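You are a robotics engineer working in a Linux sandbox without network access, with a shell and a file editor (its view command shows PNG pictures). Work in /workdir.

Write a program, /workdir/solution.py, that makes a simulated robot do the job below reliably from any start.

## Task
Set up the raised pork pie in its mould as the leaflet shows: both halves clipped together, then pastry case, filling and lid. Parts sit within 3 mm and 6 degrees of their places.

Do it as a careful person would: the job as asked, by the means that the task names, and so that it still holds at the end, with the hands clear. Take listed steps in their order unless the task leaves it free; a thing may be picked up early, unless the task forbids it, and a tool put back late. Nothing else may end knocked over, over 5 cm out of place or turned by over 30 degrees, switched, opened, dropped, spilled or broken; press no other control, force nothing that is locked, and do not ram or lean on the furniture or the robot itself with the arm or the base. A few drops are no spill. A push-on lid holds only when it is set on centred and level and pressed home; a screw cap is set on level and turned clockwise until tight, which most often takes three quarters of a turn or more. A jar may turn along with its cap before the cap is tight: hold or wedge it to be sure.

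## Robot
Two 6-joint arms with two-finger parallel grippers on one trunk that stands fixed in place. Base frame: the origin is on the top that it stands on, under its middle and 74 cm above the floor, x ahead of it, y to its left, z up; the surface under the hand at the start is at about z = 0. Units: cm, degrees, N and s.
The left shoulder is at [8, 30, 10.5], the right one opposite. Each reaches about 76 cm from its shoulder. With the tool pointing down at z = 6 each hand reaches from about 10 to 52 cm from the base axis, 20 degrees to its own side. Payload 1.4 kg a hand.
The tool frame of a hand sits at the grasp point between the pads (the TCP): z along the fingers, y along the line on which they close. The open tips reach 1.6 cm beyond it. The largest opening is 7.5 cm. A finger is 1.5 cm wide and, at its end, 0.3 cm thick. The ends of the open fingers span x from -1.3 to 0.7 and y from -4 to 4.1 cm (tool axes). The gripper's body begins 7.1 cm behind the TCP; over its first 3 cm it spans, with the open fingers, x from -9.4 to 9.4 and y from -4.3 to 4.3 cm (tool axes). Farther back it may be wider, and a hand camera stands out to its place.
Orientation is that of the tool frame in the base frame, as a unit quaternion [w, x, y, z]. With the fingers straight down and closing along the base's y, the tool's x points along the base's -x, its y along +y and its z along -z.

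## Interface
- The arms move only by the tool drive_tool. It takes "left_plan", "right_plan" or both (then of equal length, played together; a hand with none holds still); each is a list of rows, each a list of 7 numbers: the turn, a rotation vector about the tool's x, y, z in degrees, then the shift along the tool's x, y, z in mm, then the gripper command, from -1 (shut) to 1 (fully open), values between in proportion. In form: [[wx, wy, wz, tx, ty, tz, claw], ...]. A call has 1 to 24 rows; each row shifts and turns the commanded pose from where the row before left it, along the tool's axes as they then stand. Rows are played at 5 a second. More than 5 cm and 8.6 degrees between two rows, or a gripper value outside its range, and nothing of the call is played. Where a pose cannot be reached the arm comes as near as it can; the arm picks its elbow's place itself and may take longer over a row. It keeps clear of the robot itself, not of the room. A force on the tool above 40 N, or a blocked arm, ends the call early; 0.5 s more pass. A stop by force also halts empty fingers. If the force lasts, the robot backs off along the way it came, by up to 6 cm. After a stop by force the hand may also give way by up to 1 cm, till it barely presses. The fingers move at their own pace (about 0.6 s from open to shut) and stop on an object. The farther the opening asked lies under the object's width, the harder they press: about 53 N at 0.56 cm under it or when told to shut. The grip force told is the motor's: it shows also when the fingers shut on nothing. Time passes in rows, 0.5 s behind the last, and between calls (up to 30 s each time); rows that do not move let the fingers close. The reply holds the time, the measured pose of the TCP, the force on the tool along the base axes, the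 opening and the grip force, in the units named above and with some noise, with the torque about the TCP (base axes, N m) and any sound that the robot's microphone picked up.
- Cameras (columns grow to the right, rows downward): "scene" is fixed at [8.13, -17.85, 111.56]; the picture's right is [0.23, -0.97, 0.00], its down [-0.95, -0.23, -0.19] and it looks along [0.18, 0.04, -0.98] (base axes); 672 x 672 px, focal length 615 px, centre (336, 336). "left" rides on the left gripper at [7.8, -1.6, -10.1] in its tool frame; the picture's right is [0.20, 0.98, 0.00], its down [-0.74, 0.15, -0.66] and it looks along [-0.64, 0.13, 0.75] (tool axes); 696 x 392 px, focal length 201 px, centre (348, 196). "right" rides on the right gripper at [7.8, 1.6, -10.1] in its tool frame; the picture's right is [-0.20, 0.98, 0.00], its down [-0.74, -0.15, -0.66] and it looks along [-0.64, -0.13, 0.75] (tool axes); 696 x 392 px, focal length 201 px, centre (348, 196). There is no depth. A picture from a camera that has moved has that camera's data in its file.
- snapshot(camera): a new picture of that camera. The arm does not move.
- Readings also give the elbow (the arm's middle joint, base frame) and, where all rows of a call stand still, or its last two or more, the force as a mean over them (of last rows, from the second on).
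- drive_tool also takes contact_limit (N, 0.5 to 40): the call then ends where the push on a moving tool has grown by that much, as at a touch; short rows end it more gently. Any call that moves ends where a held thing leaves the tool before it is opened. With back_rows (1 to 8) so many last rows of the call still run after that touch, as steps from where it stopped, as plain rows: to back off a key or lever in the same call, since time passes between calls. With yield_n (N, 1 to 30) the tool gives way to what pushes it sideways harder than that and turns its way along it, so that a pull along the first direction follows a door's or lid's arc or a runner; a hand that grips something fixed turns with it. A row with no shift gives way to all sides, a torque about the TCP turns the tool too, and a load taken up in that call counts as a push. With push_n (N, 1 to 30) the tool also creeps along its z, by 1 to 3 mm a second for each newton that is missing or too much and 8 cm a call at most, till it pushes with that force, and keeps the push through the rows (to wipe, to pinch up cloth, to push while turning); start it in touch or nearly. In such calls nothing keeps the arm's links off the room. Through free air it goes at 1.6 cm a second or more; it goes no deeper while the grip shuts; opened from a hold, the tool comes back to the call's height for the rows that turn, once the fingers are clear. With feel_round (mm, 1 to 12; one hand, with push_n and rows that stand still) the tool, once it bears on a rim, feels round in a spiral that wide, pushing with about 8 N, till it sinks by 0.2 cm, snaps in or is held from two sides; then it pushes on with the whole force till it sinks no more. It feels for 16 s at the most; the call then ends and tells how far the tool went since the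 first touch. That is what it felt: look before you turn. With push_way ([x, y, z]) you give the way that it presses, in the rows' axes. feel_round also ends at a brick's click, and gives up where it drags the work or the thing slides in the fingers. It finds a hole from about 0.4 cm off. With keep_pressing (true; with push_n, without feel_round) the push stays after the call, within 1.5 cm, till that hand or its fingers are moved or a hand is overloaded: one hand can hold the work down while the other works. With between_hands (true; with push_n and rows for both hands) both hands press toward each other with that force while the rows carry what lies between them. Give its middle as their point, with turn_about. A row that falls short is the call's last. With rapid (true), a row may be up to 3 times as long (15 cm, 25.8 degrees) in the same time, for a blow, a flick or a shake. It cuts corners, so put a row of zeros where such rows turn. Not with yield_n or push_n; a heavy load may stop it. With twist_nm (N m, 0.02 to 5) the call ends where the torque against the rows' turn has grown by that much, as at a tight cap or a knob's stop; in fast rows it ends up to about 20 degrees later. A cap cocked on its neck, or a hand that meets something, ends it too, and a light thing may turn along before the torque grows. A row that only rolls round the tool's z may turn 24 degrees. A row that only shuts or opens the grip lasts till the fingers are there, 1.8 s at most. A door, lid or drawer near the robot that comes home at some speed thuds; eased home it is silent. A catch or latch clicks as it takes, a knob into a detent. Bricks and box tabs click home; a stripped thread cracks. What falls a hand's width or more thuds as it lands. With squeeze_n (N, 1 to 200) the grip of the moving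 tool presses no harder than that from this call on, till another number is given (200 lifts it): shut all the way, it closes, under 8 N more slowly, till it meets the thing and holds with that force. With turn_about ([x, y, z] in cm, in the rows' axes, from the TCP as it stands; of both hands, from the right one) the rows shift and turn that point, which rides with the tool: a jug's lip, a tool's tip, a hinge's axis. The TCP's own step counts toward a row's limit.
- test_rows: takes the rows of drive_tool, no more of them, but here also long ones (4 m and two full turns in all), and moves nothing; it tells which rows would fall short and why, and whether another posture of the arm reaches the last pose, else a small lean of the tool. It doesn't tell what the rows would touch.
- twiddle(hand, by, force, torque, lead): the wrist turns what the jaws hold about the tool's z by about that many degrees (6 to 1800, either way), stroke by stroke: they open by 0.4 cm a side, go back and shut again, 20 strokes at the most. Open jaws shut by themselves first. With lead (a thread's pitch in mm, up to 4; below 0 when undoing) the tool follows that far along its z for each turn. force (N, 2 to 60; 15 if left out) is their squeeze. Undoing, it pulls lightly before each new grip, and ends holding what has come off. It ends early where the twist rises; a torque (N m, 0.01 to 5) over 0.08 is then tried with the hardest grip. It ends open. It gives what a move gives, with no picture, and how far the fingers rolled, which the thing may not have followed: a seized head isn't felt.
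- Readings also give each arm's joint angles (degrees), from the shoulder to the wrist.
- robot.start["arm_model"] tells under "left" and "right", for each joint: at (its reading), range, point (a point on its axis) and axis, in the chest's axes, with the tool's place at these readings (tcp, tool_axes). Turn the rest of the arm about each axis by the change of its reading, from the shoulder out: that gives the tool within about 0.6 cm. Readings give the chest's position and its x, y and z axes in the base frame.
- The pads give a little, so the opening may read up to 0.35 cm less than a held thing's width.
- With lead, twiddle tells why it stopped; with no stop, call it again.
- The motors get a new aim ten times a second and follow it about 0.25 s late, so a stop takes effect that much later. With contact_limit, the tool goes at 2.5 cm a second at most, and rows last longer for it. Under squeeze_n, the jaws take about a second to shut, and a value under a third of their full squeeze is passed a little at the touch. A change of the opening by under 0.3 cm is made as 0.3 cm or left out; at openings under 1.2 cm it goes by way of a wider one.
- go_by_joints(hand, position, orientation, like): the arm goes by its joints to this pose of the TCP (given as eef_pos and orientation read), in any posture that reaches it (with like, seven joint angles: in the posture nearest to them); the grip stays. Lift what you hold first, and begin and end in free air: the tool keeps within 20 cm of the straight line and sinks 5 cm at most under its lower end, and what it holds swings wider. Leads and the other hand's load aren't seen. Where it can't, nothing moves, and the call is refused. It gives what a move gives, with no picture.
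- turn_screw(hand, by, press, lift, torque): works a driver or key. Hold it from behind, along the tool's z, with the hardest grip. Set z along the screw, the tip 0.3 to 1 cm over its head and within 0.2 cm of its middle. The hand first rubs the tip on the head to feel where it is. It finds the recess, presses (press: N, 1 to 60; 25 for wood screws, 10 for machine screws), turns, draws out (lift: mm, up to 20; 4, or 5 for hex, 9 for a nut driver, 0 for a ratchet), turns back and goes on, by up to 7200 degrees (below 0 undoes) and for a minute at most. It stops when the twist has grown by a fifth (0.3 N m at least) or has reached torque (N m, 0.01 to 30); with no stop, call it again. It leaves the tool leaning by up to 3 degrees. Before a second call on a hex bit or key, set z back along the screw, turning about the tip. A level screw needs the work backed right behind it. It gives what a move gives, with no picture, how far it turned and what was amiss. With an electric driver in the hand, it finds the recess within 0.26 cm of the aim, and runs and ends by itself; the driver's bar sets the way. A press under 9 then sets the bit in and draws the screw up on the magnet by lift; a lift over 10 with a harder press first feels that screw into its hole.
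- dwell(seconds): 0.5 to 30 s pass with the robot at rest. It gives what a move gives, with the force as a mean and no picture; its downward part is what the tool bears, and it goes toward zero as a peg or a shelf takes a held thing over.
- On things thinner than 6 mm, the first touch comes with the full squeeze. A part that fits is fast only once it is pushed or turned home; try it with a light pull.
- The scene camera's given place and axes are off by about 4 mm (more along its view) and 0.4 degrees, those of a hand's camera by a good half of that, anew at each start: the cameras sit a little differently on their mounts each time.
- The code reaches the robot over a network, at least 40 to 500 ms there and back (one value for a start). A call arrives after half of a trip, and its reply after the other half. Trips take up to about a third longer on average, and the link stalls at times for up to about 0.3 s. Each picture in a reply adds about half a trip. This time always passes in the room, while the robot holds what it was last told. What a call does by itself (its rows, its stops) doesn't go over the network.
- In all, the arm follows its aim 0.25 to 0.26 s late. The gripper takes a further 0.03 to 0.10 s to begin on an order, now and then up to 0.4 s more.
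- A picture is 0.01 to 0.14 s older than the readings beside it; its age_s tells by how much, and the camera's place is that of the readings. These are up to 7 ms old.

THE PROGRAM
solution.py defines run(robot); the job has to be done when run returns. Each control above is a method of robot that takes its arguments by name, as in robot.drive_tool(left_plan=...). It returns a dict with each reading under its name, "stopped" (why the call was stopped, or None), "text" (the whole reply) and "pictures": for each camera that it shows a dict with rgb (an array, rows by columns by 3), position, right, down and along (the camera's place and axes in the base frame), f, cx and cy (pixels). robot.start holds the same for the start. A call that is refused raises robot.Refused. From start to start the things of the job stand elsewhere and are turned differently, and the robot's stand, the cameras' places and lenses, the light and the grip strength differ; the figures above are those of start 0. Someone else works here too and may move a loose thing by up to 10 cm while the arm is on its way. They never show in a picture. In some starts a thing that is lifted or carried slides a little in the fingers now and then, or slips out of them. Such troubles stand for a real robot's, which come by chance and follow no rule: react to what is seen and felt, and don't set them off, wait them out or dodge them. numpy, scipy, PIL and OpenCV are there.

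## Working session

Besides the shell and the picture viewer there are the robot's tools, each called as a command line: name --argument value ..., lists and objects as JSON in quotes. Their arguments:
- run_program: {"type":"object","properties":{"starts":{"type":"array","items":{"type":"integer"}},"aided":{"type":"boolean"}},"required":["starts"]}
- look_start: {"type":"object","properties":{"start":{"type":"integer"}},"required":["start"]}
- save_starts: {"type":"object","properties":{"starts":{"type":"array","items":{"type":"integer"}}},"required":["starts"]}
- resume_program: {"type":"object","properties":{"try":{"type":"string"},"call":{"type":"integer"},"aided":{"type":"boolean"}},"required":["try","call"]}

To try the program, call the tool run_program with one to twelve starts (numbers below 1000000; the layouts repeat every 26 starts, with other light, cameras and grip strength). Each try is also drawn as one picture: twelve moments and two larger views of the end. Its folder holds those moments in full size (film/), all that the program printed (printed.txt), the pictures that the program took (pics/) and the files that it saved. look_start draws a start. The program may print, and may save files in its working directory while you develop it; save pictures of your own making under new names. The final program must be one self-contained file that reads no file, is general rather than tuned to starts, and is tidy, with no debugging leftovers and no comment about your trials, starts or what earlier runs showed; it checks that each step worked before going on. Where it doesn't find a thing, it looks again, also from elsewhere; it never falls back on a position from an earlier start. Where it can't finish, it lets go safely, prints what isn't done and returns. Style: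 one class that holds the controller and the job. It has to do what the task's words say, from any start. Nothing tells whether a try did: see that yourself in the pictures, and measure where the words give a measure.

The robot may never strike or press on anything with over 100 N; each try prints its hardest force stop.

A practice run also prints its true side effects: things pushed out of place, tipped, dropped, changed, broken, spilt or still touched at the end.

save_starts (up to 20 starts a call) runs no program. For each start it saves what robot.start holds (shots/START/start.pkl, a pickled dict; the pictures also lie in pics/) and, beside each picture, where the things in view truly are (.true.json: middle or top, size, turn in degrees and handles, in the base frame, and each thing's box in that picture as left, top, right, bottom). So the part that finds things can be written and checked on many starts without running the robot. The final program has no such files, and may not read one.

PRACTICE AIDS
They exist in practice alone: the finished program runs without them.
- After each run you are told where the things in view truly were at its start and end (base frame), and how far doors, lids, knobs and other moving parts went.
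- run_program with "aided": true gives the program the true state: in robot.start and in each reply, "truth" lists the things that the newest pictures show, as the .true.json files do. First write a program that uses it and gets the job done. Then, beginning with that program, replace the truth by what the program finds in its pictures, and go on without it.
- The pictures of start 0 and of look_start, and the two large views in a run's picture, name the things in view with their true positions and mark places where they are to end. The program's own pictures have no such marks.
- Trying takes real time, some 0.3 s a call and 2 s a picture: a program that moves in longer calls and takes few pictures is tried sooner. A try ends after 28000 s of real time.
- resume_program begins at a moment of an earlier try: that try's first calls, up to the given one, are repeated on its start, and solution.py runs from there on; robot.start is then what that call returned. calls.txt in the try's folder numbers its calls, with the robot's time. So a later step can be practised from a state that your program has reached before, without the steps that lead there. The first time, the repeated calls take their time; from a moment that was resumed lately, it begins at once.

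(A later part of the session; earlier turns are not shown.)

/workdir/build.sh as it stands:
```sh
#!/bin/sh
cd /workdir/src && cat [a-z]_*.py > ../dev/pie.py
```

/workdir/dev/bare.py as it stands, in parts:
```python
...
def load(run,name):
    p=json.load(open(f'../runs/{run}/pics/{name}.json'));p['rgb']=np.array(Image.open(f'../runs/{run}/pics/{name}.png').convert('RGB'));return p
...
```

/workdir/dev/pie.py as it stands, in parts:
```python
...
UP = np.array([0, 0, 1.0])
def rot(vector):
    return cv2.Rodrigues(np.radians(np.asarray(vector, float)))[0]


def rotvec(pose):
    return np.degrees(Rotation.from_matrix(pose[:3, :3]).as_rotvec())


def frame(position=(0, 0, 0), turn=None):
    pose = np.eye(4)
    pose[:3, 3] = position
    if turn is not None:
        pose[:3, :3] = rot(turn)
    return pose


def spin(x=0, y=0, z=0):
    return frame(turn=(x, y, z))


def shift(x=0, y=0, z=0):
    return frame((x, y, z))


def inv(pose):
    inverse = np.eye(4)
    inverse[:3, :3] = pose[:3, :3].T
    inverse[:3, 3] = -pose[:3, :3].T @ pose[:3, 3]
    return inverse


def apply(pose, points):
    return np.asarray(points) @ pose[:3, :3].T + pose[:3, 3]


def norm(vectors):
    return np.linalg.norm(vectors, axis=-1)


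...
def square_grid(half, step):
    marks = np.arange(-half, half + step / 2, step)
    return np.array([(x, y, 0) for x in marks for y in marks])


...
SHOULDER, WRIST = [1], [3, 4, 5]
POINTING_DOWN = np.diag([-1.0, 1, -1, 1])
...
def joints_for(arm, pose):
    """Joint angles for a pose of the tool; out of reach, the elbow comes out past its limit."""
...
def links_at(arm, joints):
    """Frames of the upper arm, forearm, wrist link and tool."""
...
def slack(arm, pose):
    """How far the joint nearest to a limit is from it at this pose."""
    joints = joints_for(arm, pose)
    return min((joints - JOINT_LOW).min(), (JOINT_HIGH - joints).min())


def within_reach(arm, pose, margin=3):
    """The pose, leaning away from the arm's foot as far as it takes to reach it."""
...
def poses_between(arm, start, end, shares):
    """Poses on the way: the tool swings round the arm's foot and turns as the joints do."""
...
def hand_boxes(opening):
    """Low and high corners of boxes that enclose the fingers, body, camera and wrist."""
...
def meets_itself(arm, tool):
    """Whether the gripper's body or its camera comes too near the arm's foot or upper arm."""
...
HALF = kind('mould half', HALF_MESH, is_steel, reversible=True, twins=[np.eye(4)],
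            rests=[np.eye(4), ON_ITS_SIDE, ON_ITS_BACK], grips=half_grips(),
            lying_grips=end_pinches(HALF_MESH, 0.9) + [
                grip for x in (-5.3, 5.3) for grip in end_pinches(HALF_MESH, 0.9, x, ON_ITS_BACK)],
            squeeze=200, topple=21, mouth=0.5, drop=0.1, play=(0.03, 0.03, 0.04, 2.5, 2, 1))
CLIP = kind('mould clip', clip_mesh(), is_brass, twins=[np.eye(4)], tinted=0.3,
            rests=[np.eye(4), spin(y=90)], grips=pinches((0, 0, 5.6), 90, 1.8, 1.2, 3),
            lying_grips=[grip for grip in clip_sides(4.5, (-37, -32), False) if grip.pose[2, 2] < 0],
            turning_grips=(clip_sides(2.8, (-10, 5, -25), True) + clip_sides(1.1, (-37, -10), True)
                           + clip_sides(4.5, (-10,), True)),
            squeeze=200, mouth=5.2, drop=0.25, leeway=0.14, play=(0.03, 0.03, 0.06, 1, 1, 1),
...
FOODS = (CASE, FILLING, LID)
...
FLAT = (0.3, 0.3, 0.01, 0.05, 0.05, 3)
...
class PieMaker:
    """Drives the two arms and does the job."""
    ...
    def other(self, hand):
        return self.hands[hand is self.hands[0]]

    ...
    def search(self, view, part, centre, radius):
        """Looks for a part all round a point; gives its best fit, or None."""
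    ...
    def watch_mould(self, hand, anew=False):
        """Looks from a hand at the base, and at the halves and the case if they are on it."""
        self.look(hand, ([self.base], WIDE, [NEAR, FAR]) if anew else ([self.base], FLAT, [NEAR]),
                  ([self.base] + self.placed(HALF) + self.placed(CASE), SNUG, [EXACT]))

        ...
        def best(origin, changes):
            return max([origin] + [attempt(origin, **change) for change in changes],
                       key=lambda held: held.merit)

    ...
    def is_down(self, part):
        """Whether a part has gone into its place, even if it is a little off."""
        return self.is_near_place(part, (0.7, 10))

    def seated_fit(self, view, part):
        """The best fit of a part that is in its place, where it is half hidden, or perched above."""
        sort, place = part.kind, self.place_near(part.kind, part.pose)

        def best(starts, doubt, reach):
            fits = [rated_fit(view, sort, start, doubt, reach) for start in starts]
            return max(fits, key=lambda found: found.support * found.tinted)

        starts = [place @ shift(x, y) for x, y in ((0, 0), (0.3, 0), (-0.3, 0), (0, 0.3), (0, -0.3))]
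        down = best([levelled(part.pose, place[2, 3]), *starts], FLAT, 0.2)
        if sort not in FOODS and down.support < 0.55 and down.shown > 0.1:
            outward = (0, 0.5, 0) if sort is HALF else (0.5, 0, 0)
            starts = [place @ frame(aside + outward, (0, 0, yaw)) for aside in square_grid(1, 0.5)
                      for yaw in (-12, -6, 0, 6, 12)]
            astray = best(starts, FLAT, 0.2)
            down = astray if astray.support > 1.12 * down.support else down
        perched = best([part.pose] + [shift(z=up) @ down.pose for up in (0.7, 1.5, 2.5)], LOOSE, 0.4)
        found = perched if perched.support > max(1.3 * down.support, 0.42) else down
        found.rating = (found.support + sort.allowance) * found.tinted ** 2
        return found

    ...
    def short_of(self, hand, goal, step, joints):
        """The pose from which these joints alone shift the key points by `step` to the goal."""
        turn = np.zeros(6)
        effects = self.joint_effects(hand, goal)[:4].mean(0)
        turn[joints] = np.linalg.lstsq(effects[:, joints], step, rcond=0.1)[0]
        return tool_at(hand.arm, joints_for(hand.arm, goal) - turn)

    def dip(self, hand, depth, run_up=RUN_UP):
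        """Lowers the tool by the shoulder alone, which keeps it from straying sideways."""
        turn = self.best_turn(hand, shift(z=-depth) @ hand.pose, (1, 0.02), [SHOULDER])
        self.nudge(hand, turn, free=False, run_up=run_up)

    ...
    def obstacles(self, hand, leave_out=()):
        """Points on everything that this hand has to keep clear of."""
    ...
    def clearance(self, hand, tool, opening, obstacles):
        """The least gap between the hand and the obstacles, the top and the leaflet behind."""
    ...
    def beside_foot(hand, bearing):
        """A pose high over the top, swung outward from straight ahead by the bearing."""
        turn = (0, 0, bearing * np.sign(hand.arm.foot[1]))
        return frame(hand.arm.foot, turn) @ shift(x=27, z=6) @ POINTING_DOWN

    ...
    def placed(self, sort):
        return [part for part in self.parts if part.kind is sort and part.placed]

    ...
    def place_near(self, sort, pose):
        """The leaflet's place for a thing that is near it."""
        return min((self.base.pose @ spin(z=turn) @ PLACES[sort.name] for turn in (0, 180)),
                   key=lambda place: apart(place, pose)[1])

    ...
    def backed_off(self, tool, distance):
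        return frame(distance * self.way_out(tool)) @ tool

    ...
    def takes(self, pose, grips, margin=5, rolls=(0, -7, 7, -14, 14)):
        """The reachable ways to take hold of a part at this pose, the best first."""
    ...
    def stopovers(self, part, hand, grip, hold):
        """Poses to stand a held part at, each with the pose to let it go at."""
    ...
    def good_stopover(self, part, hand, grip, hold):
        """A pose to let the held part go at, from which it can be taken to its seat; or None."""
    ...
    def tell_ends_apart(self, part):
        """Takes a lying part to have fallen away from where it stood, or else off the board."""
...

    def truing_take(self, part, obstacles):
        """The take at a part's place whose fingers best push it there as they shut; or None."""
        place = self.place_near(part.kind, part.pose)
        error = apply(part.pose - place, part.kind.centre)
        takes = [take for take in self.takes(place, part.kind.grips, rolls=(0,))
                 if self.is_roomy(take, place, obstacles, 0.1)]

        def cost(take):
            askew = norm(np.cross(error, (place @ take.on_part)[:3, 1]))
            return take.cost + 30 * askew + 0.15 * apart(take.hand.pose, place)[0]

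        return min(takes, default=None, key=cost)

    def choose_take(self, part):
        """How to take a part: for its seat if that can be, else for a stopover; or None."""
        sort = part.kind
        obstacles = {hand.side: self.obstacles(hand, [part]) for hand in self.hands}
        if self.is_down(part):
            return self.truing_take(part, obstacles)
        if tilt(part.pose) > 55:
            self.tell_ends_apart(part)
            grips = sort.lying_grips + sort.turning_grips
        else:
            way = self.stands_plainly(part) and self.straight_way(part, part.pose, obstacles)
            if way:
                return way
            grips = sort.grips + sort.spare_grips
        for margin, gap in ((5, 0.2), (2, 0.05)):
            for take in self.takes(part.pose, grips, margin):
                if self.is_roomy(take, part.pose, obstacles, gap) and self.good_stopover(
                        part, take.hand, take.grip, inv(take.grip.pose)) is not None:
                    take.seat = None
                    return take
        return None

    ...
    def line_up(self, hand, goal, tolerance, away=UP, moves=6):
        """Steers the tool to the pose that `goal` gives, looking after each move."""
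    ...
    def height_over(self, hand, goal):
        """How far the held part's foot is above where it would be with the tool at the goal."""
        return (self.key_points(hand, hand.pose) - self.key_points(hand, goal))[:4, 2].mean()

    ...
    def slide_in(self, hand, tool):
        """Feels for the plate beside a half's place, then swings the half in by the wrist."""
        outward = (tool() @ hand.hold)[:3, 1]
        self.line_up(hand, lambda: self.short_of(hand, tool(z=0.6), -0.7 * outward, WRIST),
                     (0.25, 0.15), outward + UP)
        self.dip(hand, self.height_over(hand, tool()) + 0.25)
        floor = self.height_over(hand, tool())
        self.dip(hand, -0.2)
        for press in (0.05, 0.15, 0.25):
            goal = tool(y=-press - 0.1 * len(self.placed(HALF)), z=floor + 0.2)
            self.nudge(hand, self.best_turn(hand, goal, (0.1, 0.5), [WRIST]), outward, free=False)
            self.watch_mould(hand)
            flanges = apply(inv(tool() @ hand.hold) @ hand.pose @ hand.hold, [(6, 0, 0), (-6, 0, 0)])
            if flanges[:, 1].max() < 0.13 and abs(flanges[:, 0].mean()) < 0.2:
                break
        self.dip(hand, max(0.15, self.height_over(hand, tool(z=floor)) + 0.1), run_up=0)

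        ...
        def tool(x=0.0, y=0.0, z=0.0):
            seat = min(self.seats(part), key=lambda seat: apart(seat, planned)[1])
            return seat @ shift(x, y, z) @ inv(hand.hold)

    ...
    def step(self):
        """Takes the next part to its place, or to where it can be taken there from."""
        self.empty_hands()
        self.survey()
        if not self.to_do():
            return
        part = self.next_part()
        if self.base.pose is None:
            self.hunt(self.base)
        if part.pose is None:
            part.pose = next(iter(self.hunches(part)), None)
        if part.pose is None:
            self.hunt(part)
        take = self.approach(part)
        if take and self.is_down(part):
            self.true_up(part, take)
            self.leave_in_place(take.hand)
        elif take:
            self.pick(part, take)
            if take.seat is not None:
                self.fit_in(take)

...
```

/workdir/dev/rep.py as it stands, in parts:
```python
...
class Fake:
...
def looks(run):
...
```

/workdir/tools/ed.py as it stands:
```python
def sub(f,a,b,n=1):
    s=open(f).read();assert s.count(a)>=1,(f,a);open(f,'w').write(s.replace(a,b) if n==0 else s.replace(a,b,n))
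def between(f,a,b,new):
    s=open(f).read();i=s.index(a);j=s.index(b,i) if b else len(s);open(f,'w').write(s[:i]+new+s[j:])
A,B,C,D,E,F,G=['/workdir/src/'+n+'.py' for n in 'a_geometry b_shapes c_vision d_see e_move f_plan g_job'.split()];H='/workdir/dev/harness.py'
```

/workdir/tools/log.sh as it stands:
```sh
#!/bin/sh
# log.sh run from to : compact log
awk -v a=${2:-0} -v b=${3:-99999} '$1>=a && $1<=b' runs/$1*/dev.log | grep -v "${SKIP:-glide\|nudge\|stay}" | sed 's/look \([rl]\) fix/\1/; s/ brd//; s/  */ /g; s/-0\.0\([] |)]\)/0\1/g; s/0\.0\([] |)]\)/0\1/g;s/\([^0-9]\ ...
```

```bash
cd /workdir; PYTHONPATH=tools python3 - <<'EOF'
from ed import *
sub(D,"""        if sort not in FOODS and down.support < 0.55 and down.shown > 0.1:
            outward = (0, 0.5, 0) if sort is HALF else (0.5, 0, 0)
            starts = [place @ frame(aside + outward, (0, 0, yaw)) for aside in square_grid(1, 0.5)
                      for yaw in (-12, -6, 0, 6, 12)]
            astray = best(starts, FLAT, 0.2)
            down = astray if astray.support > 1.12 * down.support else down
""","""        if sort not in FOODS and down.support < 0.5 and down.shown > 0.25:
            outward = (0, 0.5, 0) if sort is HALF else (0.5, 0, 0)
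            starts = [place @ frame(aside + outward, (0, 0, yaw)) for aside in square_grid(1, 0.5)
                      for yaw in (-12, -6, 0, 6, 12)]
            astray = best(starts, FLAT, 0.2)
            down = astray if astray.support > 1.28 * down.support and astray.shown > 0.35 else down
""")
sub(D,"""            return max(fits, key=lambda found: found.support * found.tinted)
""","""            return max(fits, key=lambda found: found.support * found.tinted * min(found.shown, 0.35))
""")
sub(G,"""        self.line_up(hand, lambda: self.short_of(hand, tool(z=0.6), -0.7 * outward, WRIST),
                     (0.25, 0.15), outward + UP)
        self.dip(hand, self.height_over(hand, tool()) + 0.25)
        floor = self.height_over(hand, tool())
        self.dip(hand, -0.2)
        for press""","""        for gap in (0.8, 1.4):
            self.line_up(hand, lambda: self.short_of(hand, tool(z=0.6), -gap * outward, WRIST),
                         (0.25, 0.15), outward + UP)
            for press in (0.25, 0.45):
                self.dip(hand, self.height_over(hand, tool()) + press)
                floor = self.height_over(hand, tool())
                if floor < 0.2:
                    break
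            self.dip(hand, -0.2)
            if floor < 0.3:  # any higher, it has met the boss
                break
            self.watch_mould(hand)
        for press""")
sub(F,"""        if self.is_down(part):
            return self.truing_take(part, obstacles)
""","""        if self.can_be_trued(part):
            return self.truing_take(part, obstacles)
""")
sub(F,"""    def truing_take(self""","""    def can_be_trued(self, part):
        \"\"\"Whether fingers can push a part home. A half that is perched or offset is lifted anew.\"\"\"
        if not self.is_down(part):
            return False
        along, _, up = (inv(self.place_near(part.kind, part.pose)) @ part.pose)[:3, 3]
        return part.kind is not HALF or bool(self.placed(CLIP)) or (abs(along) < 0.3 and up < 0.2)

    def truing_take(self""")
sub(G,"""        if take and self.is_down(part):
            self.true_up""","""        if take and self.can_be_trued(part):
            self.true_up""")
EOF
./build.sh; SKIP="stay\|nudge" W=200 tools/log.sh 040_start106 263 310
```

```text
263 r .12 .91 base .80/.5[-.07 -.00 .1] e(0 .1 -.1 0 0/0)
263 inspect case .57 [-.15 .00 2.17|0 0 179.7] e(0 .1 0 1 0/0)
263 unmoved half s.53 [-.16 .10 .30|.1 -.1 1.2]
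263 unmoved half s.54 [.07 -.19 .30|0 0 -179.4]
263 unmoved clip s.64 [6.04 -.02 .30|0 0 -3.2]
263 unmoved clip s.75 [-6.17 -.06 .30|-.1 -.2 179.2]
263 SEATED case True s.67 .09 .4 [-.08 .01 .70|-.1 -.2 179.6] TRUE hal(0 -.05 0 0/0) hal(-.1 -.05 0 0/0) cli(-.05 0 0 0/0) cli(.05 -.1 0 0/0) cas(0 0 0 -1/0)
266 glide r 2 [-11. -51. 16.] miss [.1 .25 .87]
267 stock filling MISSING
267 HUNT filling
269 glide r 2 [ 23. -51. 16.] miss [.04 .21 .13]
270 stock filling MISSING
271 r .90 .86
271 take filling right 2.9 [-.70 2.27 2.05|-89.8 7.9 -7.9] aside [-77. -14. 138. 65. -4. 22.]
273 glide r 3 [ 11. -41. 11.] miss [-.13 -.04 .13]
274 r .94 .83
274 inspect filling .51 [15.28 -15.21 2.27|90 -.9 -.9] e(.1 -.1 0 -0 90/90)
274 take filling NONE
274 SETBACK the pork filling cannot be reached
275 glide r 1 [ 11. -40. 15.] miss [ .1 -.15 .16]
277 glide r 3 [-11. -51. 16.] miss [-.12 .23 .16]
278 stock filling MISSING
278 HUNT filling
280 glide r 2 [ 23. -51. 16.] miss [-.07 .02 -.4 ]
281 stock filling MISSING
282 r .04 .87
283 glide r 1 [ 33. -30. 16.] miss [ .41 -.13 -.23]
284 stock filling MISSING
285 r .48 .88
286 glide r 1 [23. -9. 16.] miss [.3 .08 .05]
287 stock filling MISSING
288 r .16 .90
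290 glide r 2 [-11. -51. 16.] miss [ .15 -.06 .7 ]
292 glide l 2 [23. 51. 16.] miss [-.03 -. -.11]
293 stock filling MISSING
294 l .31 .87
295 glide l 2 [33. 30. 16.] miss [-.1 -.12 -.08]
296 stock filling MISSING
297 l .27 .86
298 glide l 1 [23. 9. 16.] miss [ .04 -.07 .03]
299 stock filling MISSING
300 l 1.15 .86
300 SETBACK the pork filling is not in sight
300 Traceback (most recent call last):
```

```bash
cd /workdir; ls runs/040_start106/ov | tail -12; cat dev/t_plan.py
```

```text
281.jpg
282.jpg
284.jpg
285.jpg
287.jpg
288.jpg
293.jpg
294.jpg
296.jpg
297.jpg
299.jpg
300.jpg
import sys,pickle,json,time,glob
from dbg import *
class Fake:
    def __init__(s,st):s.start=st
def truth_pose(kind,t,board):
    R=spin(z=t['yaw']);c=np.array(t['centre']);mid=kind.mesh.middle.copy()
    if kind is LID:mid[2]=1.4
    if t['tilt']>55: R=R@spin(x=90)
    elif t['tilt']>3:
        l=apply(inv(board),c);d=np.array([np.sign(l[0]),0,0]) if abs(l[0])-28>abs(l[1])-14 else np.array([0,np.sign(l[1]),0]);d=board[:3,:3]@d
        R=frame(turn=np.cross([0,0,1],d)*t['tilt'])@R
    return frame(c)@R@frame(-mid)
def world(s):
    st=pickle.load(open(f'../shots/{s}/start.pkl','rb'));th=json.load(open(f'../shots/{s}/pics/000_scene.true.json'))['things']
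    m=PieMaker(Fake(st));lid=[t for t in th if 'lid' in t['name']][0]['centre'];m.board=frame((lid[0]+.5,lid[1]+20,0),(0,0,-90));m.base.pose=m.board@shift(z=1.5)
    for p in m.parts:
        t=[t for t in th if t['name']==p.kind.name][0];th.remove(t);p.pose=truth_pose(p.kind,t,m.board)
        if 3<t['tilt']<55:
            c=[m.at_rest(p.kind,frame((dx,dy,0))@p.pose) for dx in(-.3,0,.3) for dy in(-.3,0,.3)];p.pose=min(c,key=lambda q:abs(tilt(q)-t['tilt']))
    for h in m.hands:
        b=math.copysign(100,h.arm.foot[1]);h.pose=frame(h.arm.foot,(0,0,b))@shift(x=27,z=6)@POINTING_DOWN;h.read=joints_for(h.arm,h.pose)
    return m
if __name__=='__main__':
  for s in map(int,sys.argv[1:]):
    m=world(s);out=[];t=time.time()
    for p in m.parts:
        for k in range(3):
            w=m.choose_take(p)
            if not w:out.append(p.kind.name.split()[1]+' FAIL');p.pose=m.seats(p)[0];break
            out.append(f"{p.kind.name.split()[1]}:{w.hand.side[0]}{w.cost:.0f}"+('*' if w.seat is None else ''))
            if w.seat is not None:p.pose=w.seat;break
            p.pose=levelled(m.good_stopover(p,w.hand,w.grip,inv(w.grip.pose)),1.5)
        p.placed=True
    print(s,'%.0fs'%(time.time()-t),*out,flush=True)
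```

```bash
cd /workdir/dev; export OMP_NUM_THREADS=1; cat > /tmp/t1.py <<'EOF'
import sys;sys.path.insert(0,'/workdir/dev')
from rep import *
for call,m,h,v,T,s in looks('040_start106'):
    if call==274:break
o=m.other(h);o.pose=m.beside_foot(o,100);o.read=joints_for(o.arm,o.pose)
p=m.parts[5];print(p.pose)
p.pose=m.board@frame((15.28,-15.21,2.27),(90,-.9,-.9));print(p.pose,h.arm.foot)
m.tell_ends_apart(p);print(p.pose)
obst={hand.side: m.obstacles(hand, [p]) for hand in m.hands}
for t in m.takes(p.pose,FILLING.lying_grips,2):
    tool=p.pose@t.on_part
    print(t.hand.side,'%.1f'%t.cost,rotvec(t.on_part@POINTING_DOWN).round(),joints_for(t.hand.arm,tool).round(),[round(m.clearance(t.hand,m.backed_off(tool,u),t.grip.opening,obst[t.hand.side]),2) for u in(0,2.5)],meets_itself(t.hand.arm,tool),m.good_stopover(p,t.hand,t.grip,inv(t.grip.pose)) is not None, len(list(m.stopovers(p,t.hand,t.grip,inv(t.grip.pose)))))
EOF
python3 /tmp/t1.py
```

```text
[[ -0.16   0.    -0.99  13.08]
 [ -0.99   0.     0.16 -41.64]
 [  0.     1.     0.     2.27]
 [  0.     0.     0.     1.  ]]
[[ -0.03  -0.    -1.    13.13]
 [ -1.     0.     0.03 -41.43]
 [ -0.     1.    -0.     2.27]
 [  0.     0.     0.     1.  ]] [  6.   -30.01  10.5 ]
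[[ -0.03  -0.    -1.    13.13]
 [ -1.     0.     0.03 -41.43]
 [ -0.     1.    -0.     2.27]
 [  0.     0.     0.     1.  ]]
right 1.1 [-90.  -8.   8.] [-68. -34. 146.  60.   4.  24.] [-1, -1] True True 46
right 1.5 [-90.  -0.  -0.] [-72. -24. 142.  62.  -0.  20.] [-1, -1] True True 45
right 1.8 [-89. -16.  16.] [-61. -45. 150.  58.  10.  29.] [-1, -1] True True 42
right 2.9 [-90.   8.  -8.] [-75. -13. 137.  65.  -3.  17.] [-1, -1] True True 43
right 3.6 [-88. -24.  24.] [-51. -56. 154.  58.  19.  37.] [-1, -1] True True 31
right 5.4 [-89.  16. -16.] [-77.  -3. 133.  69.  -5.  14.] [-1, np.float64(3.0)] True True 43
right 8.1 [-85. -35.  35.] [-24. -64. 158.  65.  41.  60.] [-1, -1] True True 1
right 8.3 [  21. -116. -116.] [ -24.  -58.  158.   72.   18. -114.] [-1, -1] True True 12
right 9.9 [-87.  25. -25.] [-78.   8. 129.  74.  -7.  12.] [np.float64(1.15), np.float64(3.0)] False False 0
right 10.3 [  31. -109. -109.] [ -2. -55. 163.  72.  32. -90.] [-1, -1] True False 0
right 28.1 [  12. -137. -107.] [ -28.  -34.  150.   72.   15. -114.] [-1, -1] True True 14
```

View /workdir/runs/040_start106/ov/274.jpg

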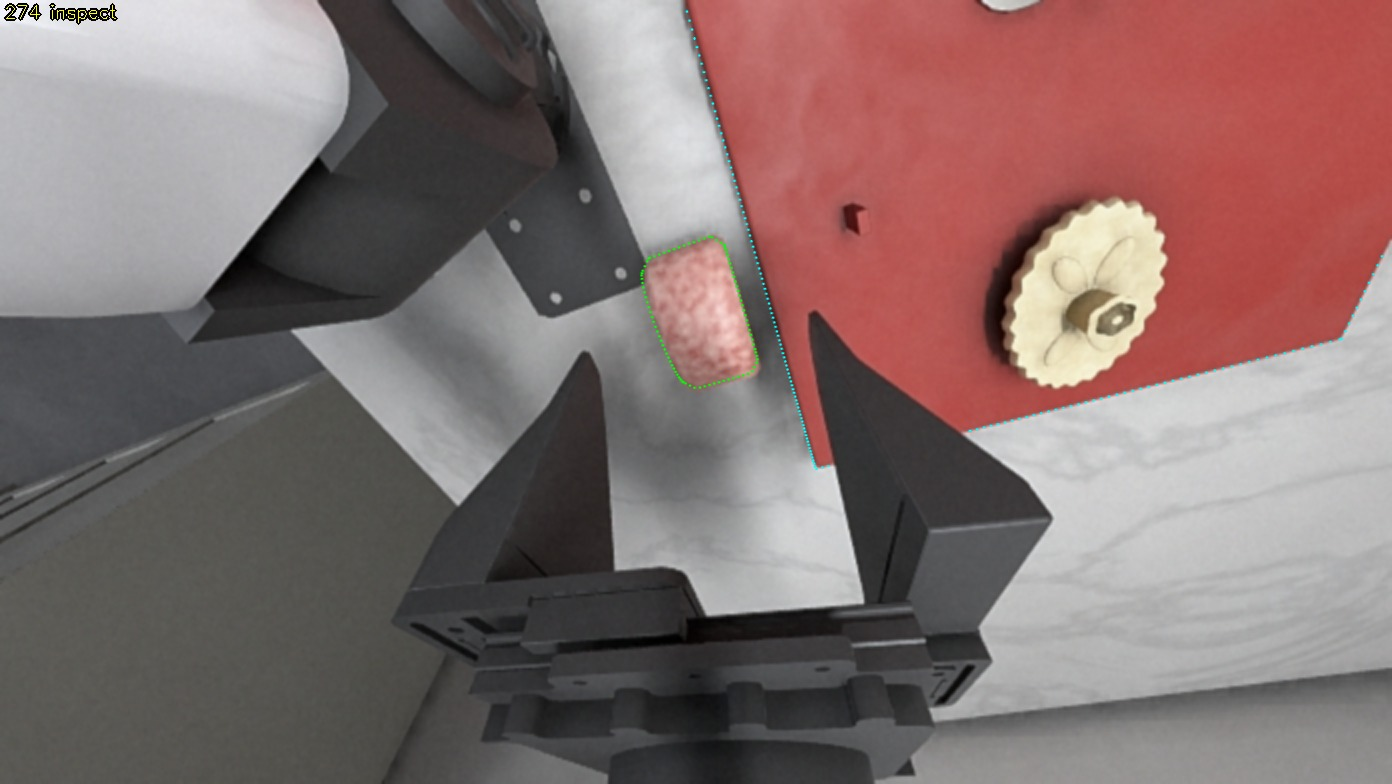

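```bash
cd /workdir/dev; export OMP_NUM_THREADS=1; cat >> /tmp/t1.py <<'EOF'
def gaps(arm,tool):
    upper = links_at(arm, joints_for(arm, tool))[0]
    low, high = hand_boxes(0);o=[]
    for link, length in ((upper, 21), (frame(arm.foot), -10.5)):
        axis = apply(inv(tool) @ link, np.linspace((0, 0, 0), length * UP, 12))
        o+=list(norm(np.maximum(0, np.maximum(low[:2] - axis[:, None], axis[:, None] - high[:2]))).min(0))
    return np.array(o)
for t in m.takes(p.pose,FILLING.lying_grips,2):
    tool=p.pose@t.on_part;print('%.1f'%t.cost,gaps(h.arm,tool),gaps(h.arm,m.backed_off(tool,2.5)),tool[:3,0].round(1))
print('hover',gaps(h.arm,h.pose))
# least gaps actually reached in all runs
import glob
res=[]
for d in glob.glob('/workdir/runs/0[234]*/states.pkl'):
    for s in pickle.load(open(d,'rb')):
        a=[x for x in m.hands if x.side==s['side']][0].arm;res.append((gaps(a,s['tool']),d[14:26],s['call']))
for i in range(4):print(i,[(r[0].round(1).tolist(),*r[1:]) for r in sorted(res,key=lambda r:r[0][i])[:5]])
EOF
python3 /tmp/t1.py | tail -17; ls
```

```text
right 28.1 [  12. -137. -107.] [ -28.  -34.  150.   72.   15. -114.] [-1, -1] True True 14
1.1 [6.24 0.61 8.1  1.43] [6.85 1.1  8.62 2.24] [ 0.   1.  -0.2]
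1.5 [7.25 1.   9.18 1.74] [7.81 1.29 9.63 3.74] [0. 1. 0.]
1.8 [5.01 0.4  6.71 1.43] [5.87 0.79 7.56 1.43] [ 0.   0.9 -0.3]
2.9 [ 8.37  1.29 10.32  3.49] [ 8.92  1.74 10.78  5.65] [0.  1.  0.2]
3.6 [3.62 0.11 5.04 1.43] [4.87 0.11 6.27 1.43] [ 0.   0.9 -0.5]
5.4 [ 9.34  1.72 11.31  5.41] [ 9.57  2.22 11.73  7.5 ] [0.  0.9 0.3]
8.1 [1.45 0.   2.24 1.43] [3.12 0.   3.89 1.43] [ 0.   0.7 -0.7]
8.3 [ 0.   10.    1.03 10.82] [ 0.   10.86  1.06 11.67] [-0.  -0.9  0.3]
9.9 [10.02  2.29 12.16  7.46] [ 9.87  2.42 12.48  9.44] [0.  0.8 0.5]
10.3 [0.   8.2  1.03 9.03] [ 0.    9.46  1.03 10.34] [-0.  -0.8  0.5]
28.1 [ 1.25 11.34  3.13 12.58] [ 2.64 12.14  4.18 13.36] [-0.  -1.   0.2]
hover [ 8.8   3.28 11.29  9.29]
0 [([7.1, 7.5, 8.9, 9.2], '040_start115', 124), ([7.1, 7.5, 8.9, 9.2], '040_start115', 125), ([7.2, 6.9, 9.1, 9.7], '032_start105', 136), ([7.2, 7.3, 9.0, 10.0], '032_start105', 134), ([7.3, 10.8, 9.1, 12.5], '024_start2/s', 356)]
1 [([10.0, 2.3, 12.0, 5.9], '026_start2/s', 334), ([10.0, 2.3, 12.0, 5.9], '026_start2/s', 335), ([9.2, 2.3, 12.0, 10.1], '026_start2/s', 354), ([10.1, 2.4, 12.1, 6.0], '026_start2/s', 359), ([10.1, 2.4, 12.1, 6.0], '026_start2/s', 358)]
2 [([7.1, 7.5, 8.9, 9.2], '040_start115', 124), ([7.1, 7.5, 8.9, 9.2], '040_start115', 125), ([7.2, 7.3, 9.0, 10.0], '032_start105', 134), ([7.3, 10.8, 9.1, 12.5], '024_start2/s', 356), ([7.2, 6.9, 9.1, 9.7], '032_start105', 136)]
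3 [([11.4, 2.7, 13.4, 4.7], '040_start129', 204), ([11.5, 2.7, 13.5, 4.7], '040_start129', 207), ([11.5, 2.9, 13.5, 4.8], '032_start129', 269), ([11.6, 2.9, 13.6, 4.9], '032_start129', 268), ([10.0, 2.3, 12.0, 5.9], '026_start2/s', 334)]
__pycache__
bare.py
core.py
dbg.py
exp.py
harness.py
inject.json
load.py
mk_clip.py
mk_held.py
pie.py
pie_old.py
rel.py
rep.py
t1.py
t10.py
t11.py
t12.py
t2.py
t3.py
t4.py
t5.py
t6.py
t7.py
t8.py
t9.py
t_berth.py
t_bias.py
t_cal.py
t_clip.py
t_cmd.py
t_cov.py
t_crop.py
t_empty.py
t_fill.py
t_find.py
t_half.py
t_held.py
t_hold.py
t_insp.py
t_joints.py
t_lid.py
t_lying.py
t_mem.py
t_mnt.py
t_off.py
t_plan.py
t_pred.py
t_reg.py
t_rel.py
t_rest.py
t_scale.py
t_scale2.py
t_scale3.py
t_scene.py
t_seat.py
t_seat2.py
t_shape.py
t_slides.py
t_sq.py
t_stock.py
t_truth.py
t_x.py
x.json
x_rel.py
```

```bash
cd /workdir; cat stub.py; cat > /tmp/x_self.py <<'EOF'
import sys,pickle
sys.path.insert(0,'/workdir/dev')
from dbg import *
def run(robot):
    m=PieMaker(robot);h=m.hands[0];rng=np.random.default_rng(0);out=[]
    def gaps(arm,tool):
        upper = links_at(arm, joints_for(arm, tool))[0]
        low, high = hand_boxes(0);o=[]
        for link, length in ((upper, 21), (frame(arm.foot), -10.5)):
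            axis = apply(inv(tool) @ link, np.linspace((0, 0, 0), length * UP, 12))
            o+=list(norm(np.maximum(0, np.maximum(low[:2] - axis[:, None], axis[:, None] - high[:2]))).min(0))
        return np.array(o)
    def row(a,b):
        s=inv(a)@b;return [*rotvec(s).tolist(),*(10*s[:3,3]).tolist(),1]
    while len(out)<260:
        b=rng.uniform(-90,20);r=rng.uniform(9,19)
        T=frame(h.arm.foot*(1,1,0),(0,0,b))@shift(x=r,z=rng.uniform(2,7))@spin(z=rng.uniform(-110,110))@POINTING_DOWN@spin(y=rng.uniform(-30,40))
        g=gaps(h.arm,T)-(4.9,2.2,7.9,3.5)
        if slack(h.arm,T)<3 or not -2.2<g.min()<.7:continue
        far=within_reach(h.arm,frame(rot((0,0,b))@(12,0,3))@T)
        way=poses_between(h.arm,h.pose,far,(.33,.66,1))+[T]
        rows=[row(a,c) for a,c in zip([h.pose]+way,way)]
        try:t=robot.test_rows(right_plan=rows)['text']
        except robot.Refused as e:t='REF '+str(e)
        out.append((T,g,t))
    pickle.dump(out,open('self.pkl','wb'))
    for o in out[:6]:print(o[1],o[2][:400])
EOF
cp /tmp/x_self.py solution.py
```

```text
import sys
sys.path.insert(0,'/workdir/dev')
import harness
def run(robot): harness.go(robot)
```

run_program --starts '[106]' --aided true

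```text
start 106: the program ran to its end; ended at 144 s after 260 calls; force stops 0; side effects: none; picture: runs/041_start106/film.png
truly, at the start (base frame, cm): mould half middle [25.6, -2.9, 4.1], turned 14.0 degrees; mould half middle [39.4, -14.7, 4.1], turned -178.0 degrees; mould clip middle [19.5, -14.0, 4.3], turned -90.0 degrees; mould clip middle [19.5, -40.0, 4.3], turned -90.0 degrees; pastry case middle [40.7, -39.8, 4.3], turned 7.0 degrees; pork filling middle [11.6, -42.1, 2.3], turned 89.0 degrees; pastry lid middle [28.5, -47.0, 3.7], turned -90.0 degrees; mould base middle [29.0, -27.0, 1.9], turned -90.0 degrees; red prep board middle [29.0, -27.0, 1.8], turned -90.0 degrees
truly, at the end (base frame, cm): mould half middle [25.6, -2.9, 4.1], turned 14.0 degrees; mould half middle [39.4, -14.7, 4.1], turned -178.0 degrees; mould clip middle [19.5, -14.0, 4.3], turned -90.0 degrees; mould clip middle [19.5, -40.0, 4.3], turned -90.0 degrees; pastry case middle [40.7, -39.8, 4.3], turned 7.0 degrees; pork filling middle [11.6, -42.1, 2.3], turned 89.0 degrees; pastry lid middle [28.5, -47.0, 3.7], turned -90.0 degrees; mould base middle [29.0, -27.0, 1.9], turned -90.0 degrees; red prep board middle [29.0, -27.0, 1.8], turned -90.0 degrees
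[ 0.3   3.64 -1.08  3.75] right hand would fall short: row 4 (row 4: the arm would meet the robot's body; short by 3.8 cm and 0.0 degrees; no clear posture reaches the last pose from here; it does with the tool turned by [-6.0, 28.0, 10.0] degrees about the base axes)
[ 2.13 -1.03  1.05  0.71] right hand would fall short: row 4 (row 4: the arm would meet the robot's body; short by 2.7 cm and 0.0 degrees; no clear posture reaches the last pose from here)
[ 1.87  0.26  0.82 -0.21] every row is in reach
[ 0.64  3.85 -0.79  4.07] right hand would fall short: row 4 (row 4: the arm would meet the robot's body; short by 1.4 cm and 0.0 degrees; no clear posture reaches the last pose from here; it does with the tool turned by [-1.0, 13.0, 7.0] degrees about the base axes)
[ 0.65  4.85 -0.53  5.07] right hand would fall short: row 4 (row 4: the arm would meet the robot's body; short by 1.4 cm and 0.0 degrees; no clear posture reaches the last pose from here; it does with the tool turned by [3.0, 15.0, -2.0] degrees about the base axes)
[ 0.85  3.49 -0.18  4.11] right hand would fall short: row 4 (row 4: the arm would meet the robot's body; short by 1.3 cm and 0.0 degrees; no clear posture reaches the last pose from here; it does with the tool turned by [18.0, 20.0, -13.0] degrees about the base axes)
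```

```bash
cd /workdir; cp stub.py solution.py; cd dev; cat > /tmp/t2.py <<'EOF'
import sys;sys.path.insert(0,'/workdir/dev')
from rep import *
out=pickle.load(open('../runs/041_start106/self.pkl','rb'))
st=pickle.load(open('../runs/040_start106/calls.pkl','rb'))[0];m=PieMaker(Fake(st));arm=m.hands[0].arm
for i in range(4):
    r=sorted([(g[i],'ok' if 'every row' in t else 'X' if 'meet' in t else '?') for T,g,t in out if g.argmin()==i]);print(i,' '.join('%.1f%s'%x for x in r))
EOF
python3 /tmp/t2.py
```

```text
0 
1 -2.2X -2.1X -2.1X -2.1ok -2.1ok -2.1X -1.9X -1.9X -1.9X -1.9ok -1.8X -1.8X -1.7X -1.7X -1.7X -1.7X -1.6X -1.5X -1.5ok -1.5X -1.4X -1.4X -1.3X -1.3X -1.3X -1.2X -1.1X -1.0X -1.0X -1.0ok -1.0ok -0.9ok -0.8X -0.8X -0.7X -0.7ok -0.7X -0.7ok -0.6X -0.6X -0.5X -0.5ok -0.5X -0.5ok -0.5ok -0.4ok -0.4ok -0.3ok -0.3X -0.3X -0.3X -0.3X -0.2ok -0.2X -0.2X -0.1ok -0.1ok -0.1ok -0.1X -0.1X -0.1X -0.0X -0.0ok -0.0ok 0.0ok 0.0X 0.1ok 0.1X 0.1X 0.1ok 0.1X 0.2ok 0.2ok 0.3ok 0.3ok 0.3ok 0.3X 0.4ok 0.4X 0.4X 0.4X 0.4X 0.4ok 0.4ok 0.4ok 0.5ok 0.5ok 0.5ok 0.5ok 0.6X 0.6ok 0.6ok 0.6ok 0.6ok 0.7ok
2 -2.2X -2.1X -2.1X -2.1X -2.1X -2.1X -2.0X -2.0X -2.0X -1.9X -1.9X -1.9X -1.9X -1.9X -1.8X -1.8ok -1.8X -1.8X -1.7ok -1.7X -1.7X -1.7ok -1.7X -1.7X -1.7X -1.7X -1.7X -1.6X -1.6X -1.5X -1.5X -1.5X -1.5X -1.5X -1.4X -1.4X -1.4X -1.4X -1.4X -1.4X -1.4X -1.3X -1.2X -1.2X -1.2X -1.1X -1.1X -1.1X -1.1X -1.1X -1.0X -1.0X -1.0X -1.0ok -1.0X -1.0ok -0.9X -0.9X -0.9X -0.9X -0.9X -0.9X -0.8X -0.8ok -0.8X -0.8X -0.8X -0.8X -0.8X -0.8X -0.7X -0.7X -0.7X -0.7X -0.7X -0.7X -0.7X -0.7X -0.6X -0.6X -0.6X -0.5X -0.5X -0.5X -0.5X -0.5ok -0.4X -0.4ok -0.4X -0.4ok -0.4X -0.3X -0.3X -0.3X -0.3X -0.3X -0.3X -0.3X -0.2X -0.2X -0.2ok -0.2ok -0.2X -0.2X -0.2X -0.1ok -0.1X -0.1X -0.1ok -0.1X -0.0X -0.0X -0.0X 0.0ok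 0.1X 0.1X 0.1X 0.1X 0.1X 0.1X 0.1ok 0.2X 0.3ok 0.3ok 0.3X 0.4X 0.4X 0.4ok 0.4X 0.4X 0.4X 0.4ok 0.5X 0.5ok 0.5X 0.5ok 0.5X 0.5X 0.5X 0.6ok 0.6X 0.6ok 0.6ok 0.7ok 0.7ok 0.7ok 0.7X 0.7ok
3 -2.1X -2.1ok -2.0X -1.9X -0.9ok -0.9X -0.9ok -0.6X -0.5X -0.3ok -0.2ok -0.2ok -0.1ok 0.1X 0.3X 0.4X 0.5X
```

```bash
cd /workdir; grep -h '!!' runs/*/dev.log | sed 's/^ *[0-9]* *//' | cut -c1-260 | sed 's/[0-9.]\+/N/g' | sort | uniq -c | sort -rn | head; grep -l '!!.*short' runs/*/dev.log; grep -h 'SETBACK' runs/*/dev.log | sed 's/^ *[0-9]* *//' | cut -c1-160 | sed 's/[0-9.]\+/N/g' | sort | uniq -c | sort -rn | head -30
```

```text
      3 !! left hand out of reach, approached as far as the arm can: row N (row N: joint N, N at its end (N is at the shoulder); short by N cm and N degrees)
      3 !! left hand out of reach, approached as far as the arm can: row N (row N: joint N at its end (N is at the shoulder); short by N cm and N degrees)
      2 !! right hand out of reach, approached as far as the arm can: row N (row N: joint N at its end (N is at the shoulder); short by N cm and N degrees)
      1 !! left hand out of reach, approached as far as the arm can: row N (row N: joint N, N, N at its end (N is at the shoulder); short by N cm and N degrees)
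runs/017_start4/dev.log
runs/020_start14/dev.log
runs/022_start0/dev.log
runs/023_start21/dev.log
     27 SETBACK the pork filling cannot be reached
     26 SETBACK the mould clip cannot be reached
     23 SETBACK there is no clear way
     15 SETBACK the mould clip has slipped out
     14 SETBACK the mould half is not where it was
     13 SETBACK the mould clip cannot be lined up
     10 SETBACK the pork filling is not in sight
     10 SETBACK the hand cannot be lined up
      9 SETBACK a move was stopped: stopped in row N (right hand): the held thing left the tool; the commanded pose is now the measured one
      8 SETBACK the pastry lid is not in sight
      7 SETBACK the mould half cannot be reached
      5 SETBACK the pork filling is not where it was
      4 SETBACK the mould half keeps moving
      4 SETBACK the mould half has slipped out
      4 SETBACK the mould clip sticks on its way down
      4 SETBACK the mould clip is not where it was
      4 SETBACK the fingers missed the pastry case
      4 SETBACK the fingers missed the mould clip
      3 SETBACK the mould half is N cm and N degrees off its place
      2 SETBACK the pork filling has slipped out
      2 SETBACK the mould clip is N cm and N degrees off its place
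      2 SETBACK the mould clip does not go in
      1 SETBACK the pastry lid is not where it was
      1 SETBACK the pastry lid is N cm and N degrees off its place
      1 SETBACK the pastry case keeps moving
      1 SETBACK the pastry case has slipped out
      1 SETBACK the mould half is not in the fingers
      1 SETBACK the mould half cannot be lined up
      1 SETBACK the mould clip keeps moving
      1 SETBACK the mould clip is not in the fingers
```

```bash
cd /workdir; cat > /tmp/t3.py <<'EOF'
import sys,re;sys.path.insert(0,'/workdir/dev')
from rep import *
from collections import Counter
out=pickle.load(open('/workdir/runs/041_start106/self.pkl','rb'))
st=pickle.load(open('/workdir/runs/040_start106/calls.pkl','rb'))[0];m=PieMaker(Fake(st));arm=m.hands[0].arm
print(Counter(re.sub(r'-?[\d.]+','N',t.split(';')[0]) for T,g,t in out))
rows=[]
for T,g,t in out:
    if g.min()>-.3:
        j=joints_for(arm,T);s=re.search(r'short by ([\d.]+)',t)
        rows.append((float(s.group(1)) if s else 0,g.round(1),j.round(),T[:3,3].round(1),apply(inv(T),arm.foot).round(1)))
for r in sorted(rows,key=lambda r:-r[0])[:30]:print(*r)
EOF
python3 /tmp/t3.py
```

```text
Counter({"right hand would fall short: row N (row N: the arm would meet the robot's body": 183, 'every row is in reach': 77})
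4.4 [ 1.1  3.6 -0.1  4.6] [-135.    1.  140.   73.  -22.   30.] [  6.7 -41.2   5.6] [  3.8 -11.1  -3.3]
4.4 [2.1 0.4 1.  2.1] [-43.   8. 137.  69.  13. -18.] [  8.5 -39.1   3. ] [ 8.9  7.6 -2.8]
4.1 [1.8 1.  0.7 1.6] [-91.   1. 139.  67. -12.  22.] [ 10.7 -38.8   2.9] [ 8.8 -8.1 -3.8]
4.0 [1.3 3.6 0.4 4.8] [-125.   -7.  137.   75.  -16.   31.] [  6.9 -40.9   6.7] [  4.5 -10.5  -1.8]
3.9 [ 1.4  4.7 -0.   4.8] [-93.  -7. 146.  66. -27.  43.] [ 15.9 -37.9   4.6] [  1.1 -12.3  -6.5]
3.4 [ 3.8 -0.1  3.2  5.4] [-63.   9. 129.  79.  11. -14.] [  6.7 -40.3   6.2] [8.8 6.8 1.5]
3.4 [ 2.3 -0.2  1.3  3.1] [-79.  10. 135.  74. -12.  15.] [ 12.1 -36.8   4.2] [ 8.4 -7.  -1.1]
3.2 [1.5 6.5 0.5 6.7] [-108.  -30.  149.   63.   -6.   82.] [  8.1 -43.4   3.6] [ -3.7 -12.8  -7.4]
3.2 [2.  5.1 0.6 5.3] [-130.  -12.  145.   63.  -19.   48.] [  6.4 -42.8   3.6] [  2.4 -12.8  -6.5]
3.2 [ 0.8  4.1 -0.2  4.6] [-80. -35. 145.  68. -14. -78.] [  7.9 -42.1   5. ] [ 0.8 12.  -5.9]
3.1 [2.4 0.  1.4 0.7] [-70.  -6. 138.  66.   7. -20.] [  6.3 -40.6   3.5] [10.   6.8 -3.9]
3.0 [ 3.6 -0.   2.8  3.9] [-85.  -1. 131.  76.  -8.  16.] [ 10.3 -39.8   6.3] [ 9.6 -6.4  0. ]
2.9 [1.1 2.8 0.1 4.2] [-92. -10. 137.  75. -13.  30.] [ 11.7 -38.7   6.7] [ 5.2 -9.5 -1.7]
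2.9 [1.6 4.9 0.2 5.1] [-77.  -9. 149.  62. -26.  49.] [ 17.9 -35.5   3.5] [  0.8 -12.5  -7.8]
2.8 [ 5.8 -0.3  4.7  0.3] [ 14. -34. 145.  47.  -3.  -8.] [ 22.8 -25.6   5.3] [ 14.    2.2 -11.4]
2.5 [1.6 4.9 0.5 5.6] [-67. -31. 141.  76.  29. 102.] [  6.8 -42.8   6.3] [ -0.2 -12.6  -4.7]
2.4 [5.  0.3 4.5 5.9] [-106.    9.  126.   79.   -9.   13.] [  6.4 -41.4   6.4] [10.2 -6.2  2.1]
2.3 [1.5 4.7 0.5 5.3] [-66. -33. 146.  64.  20.  84.] [  9.9 -42.4   3.8] [  0.2 -12.8  -7.2]
2.2 [ 4.3 -0.1  3.   0.1] [-36. -37. 147.  45. -13. -27.] [ 21.4 -38.9   5.3] [ 12.    7.1 -12.2]
2.2 [5.3 0.4 4.6 5. ] [-61.  11. 128.  77.  -3.   5.] [ 12. -38.   5.] [11.1 -2.4  1.4]
2.0 [ 1.2  4.7 -0.1  4.9] [-123.  -17.  142.   74.  -22.   46.] [  9.5 -41.5   6.9] [ -0.  -11.8  -4.1]
2.0 [ 3.5 -0.3  2.6  3.3] [-62.  -2. 132.  74.   8. -16.] [  7.8 -40.6   5.8] [ 9.9  6.4 -0.6]
1.8 [3.8 0.2 2.8 0.1] [-89. -27. 145.  51.  -6. -27.] [  6.  -45.3   3.5] [11.7  7.3 -9.7]
1.8 [ 1.1  4.3 -0.1  4.5] [-83. -13. 142.  67. -16.  42.] [ 14.5 -38.2   4.6] [  3.5 -11.7  -4.9]
1.8 [2.  0.1 0.8 0.9] [-61.   2. 139.  66. -10.  19.] [ 13.9 -35.2   2.5] [ 9.4 -7.1 -3.9]
1.4 [1.4 6.  0.4 6.2] [-30. -29. 151.  60.   8. -78.] [ 12.7 -41.6   2.7] [-3.  12.7 -8.4]
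1.4 [ 0.9  3.2 -0.2  3.4] [-59. -27. 145.  61.  -1. -48.] [  9.6 -41.8   3.5] [ 5.6 10.9 -7.1]
1.3 [ 0.9  3.5 -0.2  4.1] [-59. -38. 144.  65.  25.  72.] [  9.8 -43.    6. ] [  4.2 -11.6  -7.1]
1.3 [ 0.8  5.3 -0.3  5.4] [-52. -31. 147.  67.  -9.  72.] [ 17.7 -34.1   4.8] [ -2.3 -12.   -6.2]
1.3 [6.  0.1 5.  0.8] [-69. -16. 142.  49.  -2. -17.] [ 11.  -45.3   2.1] [14.2  5.4 -9.8]
```

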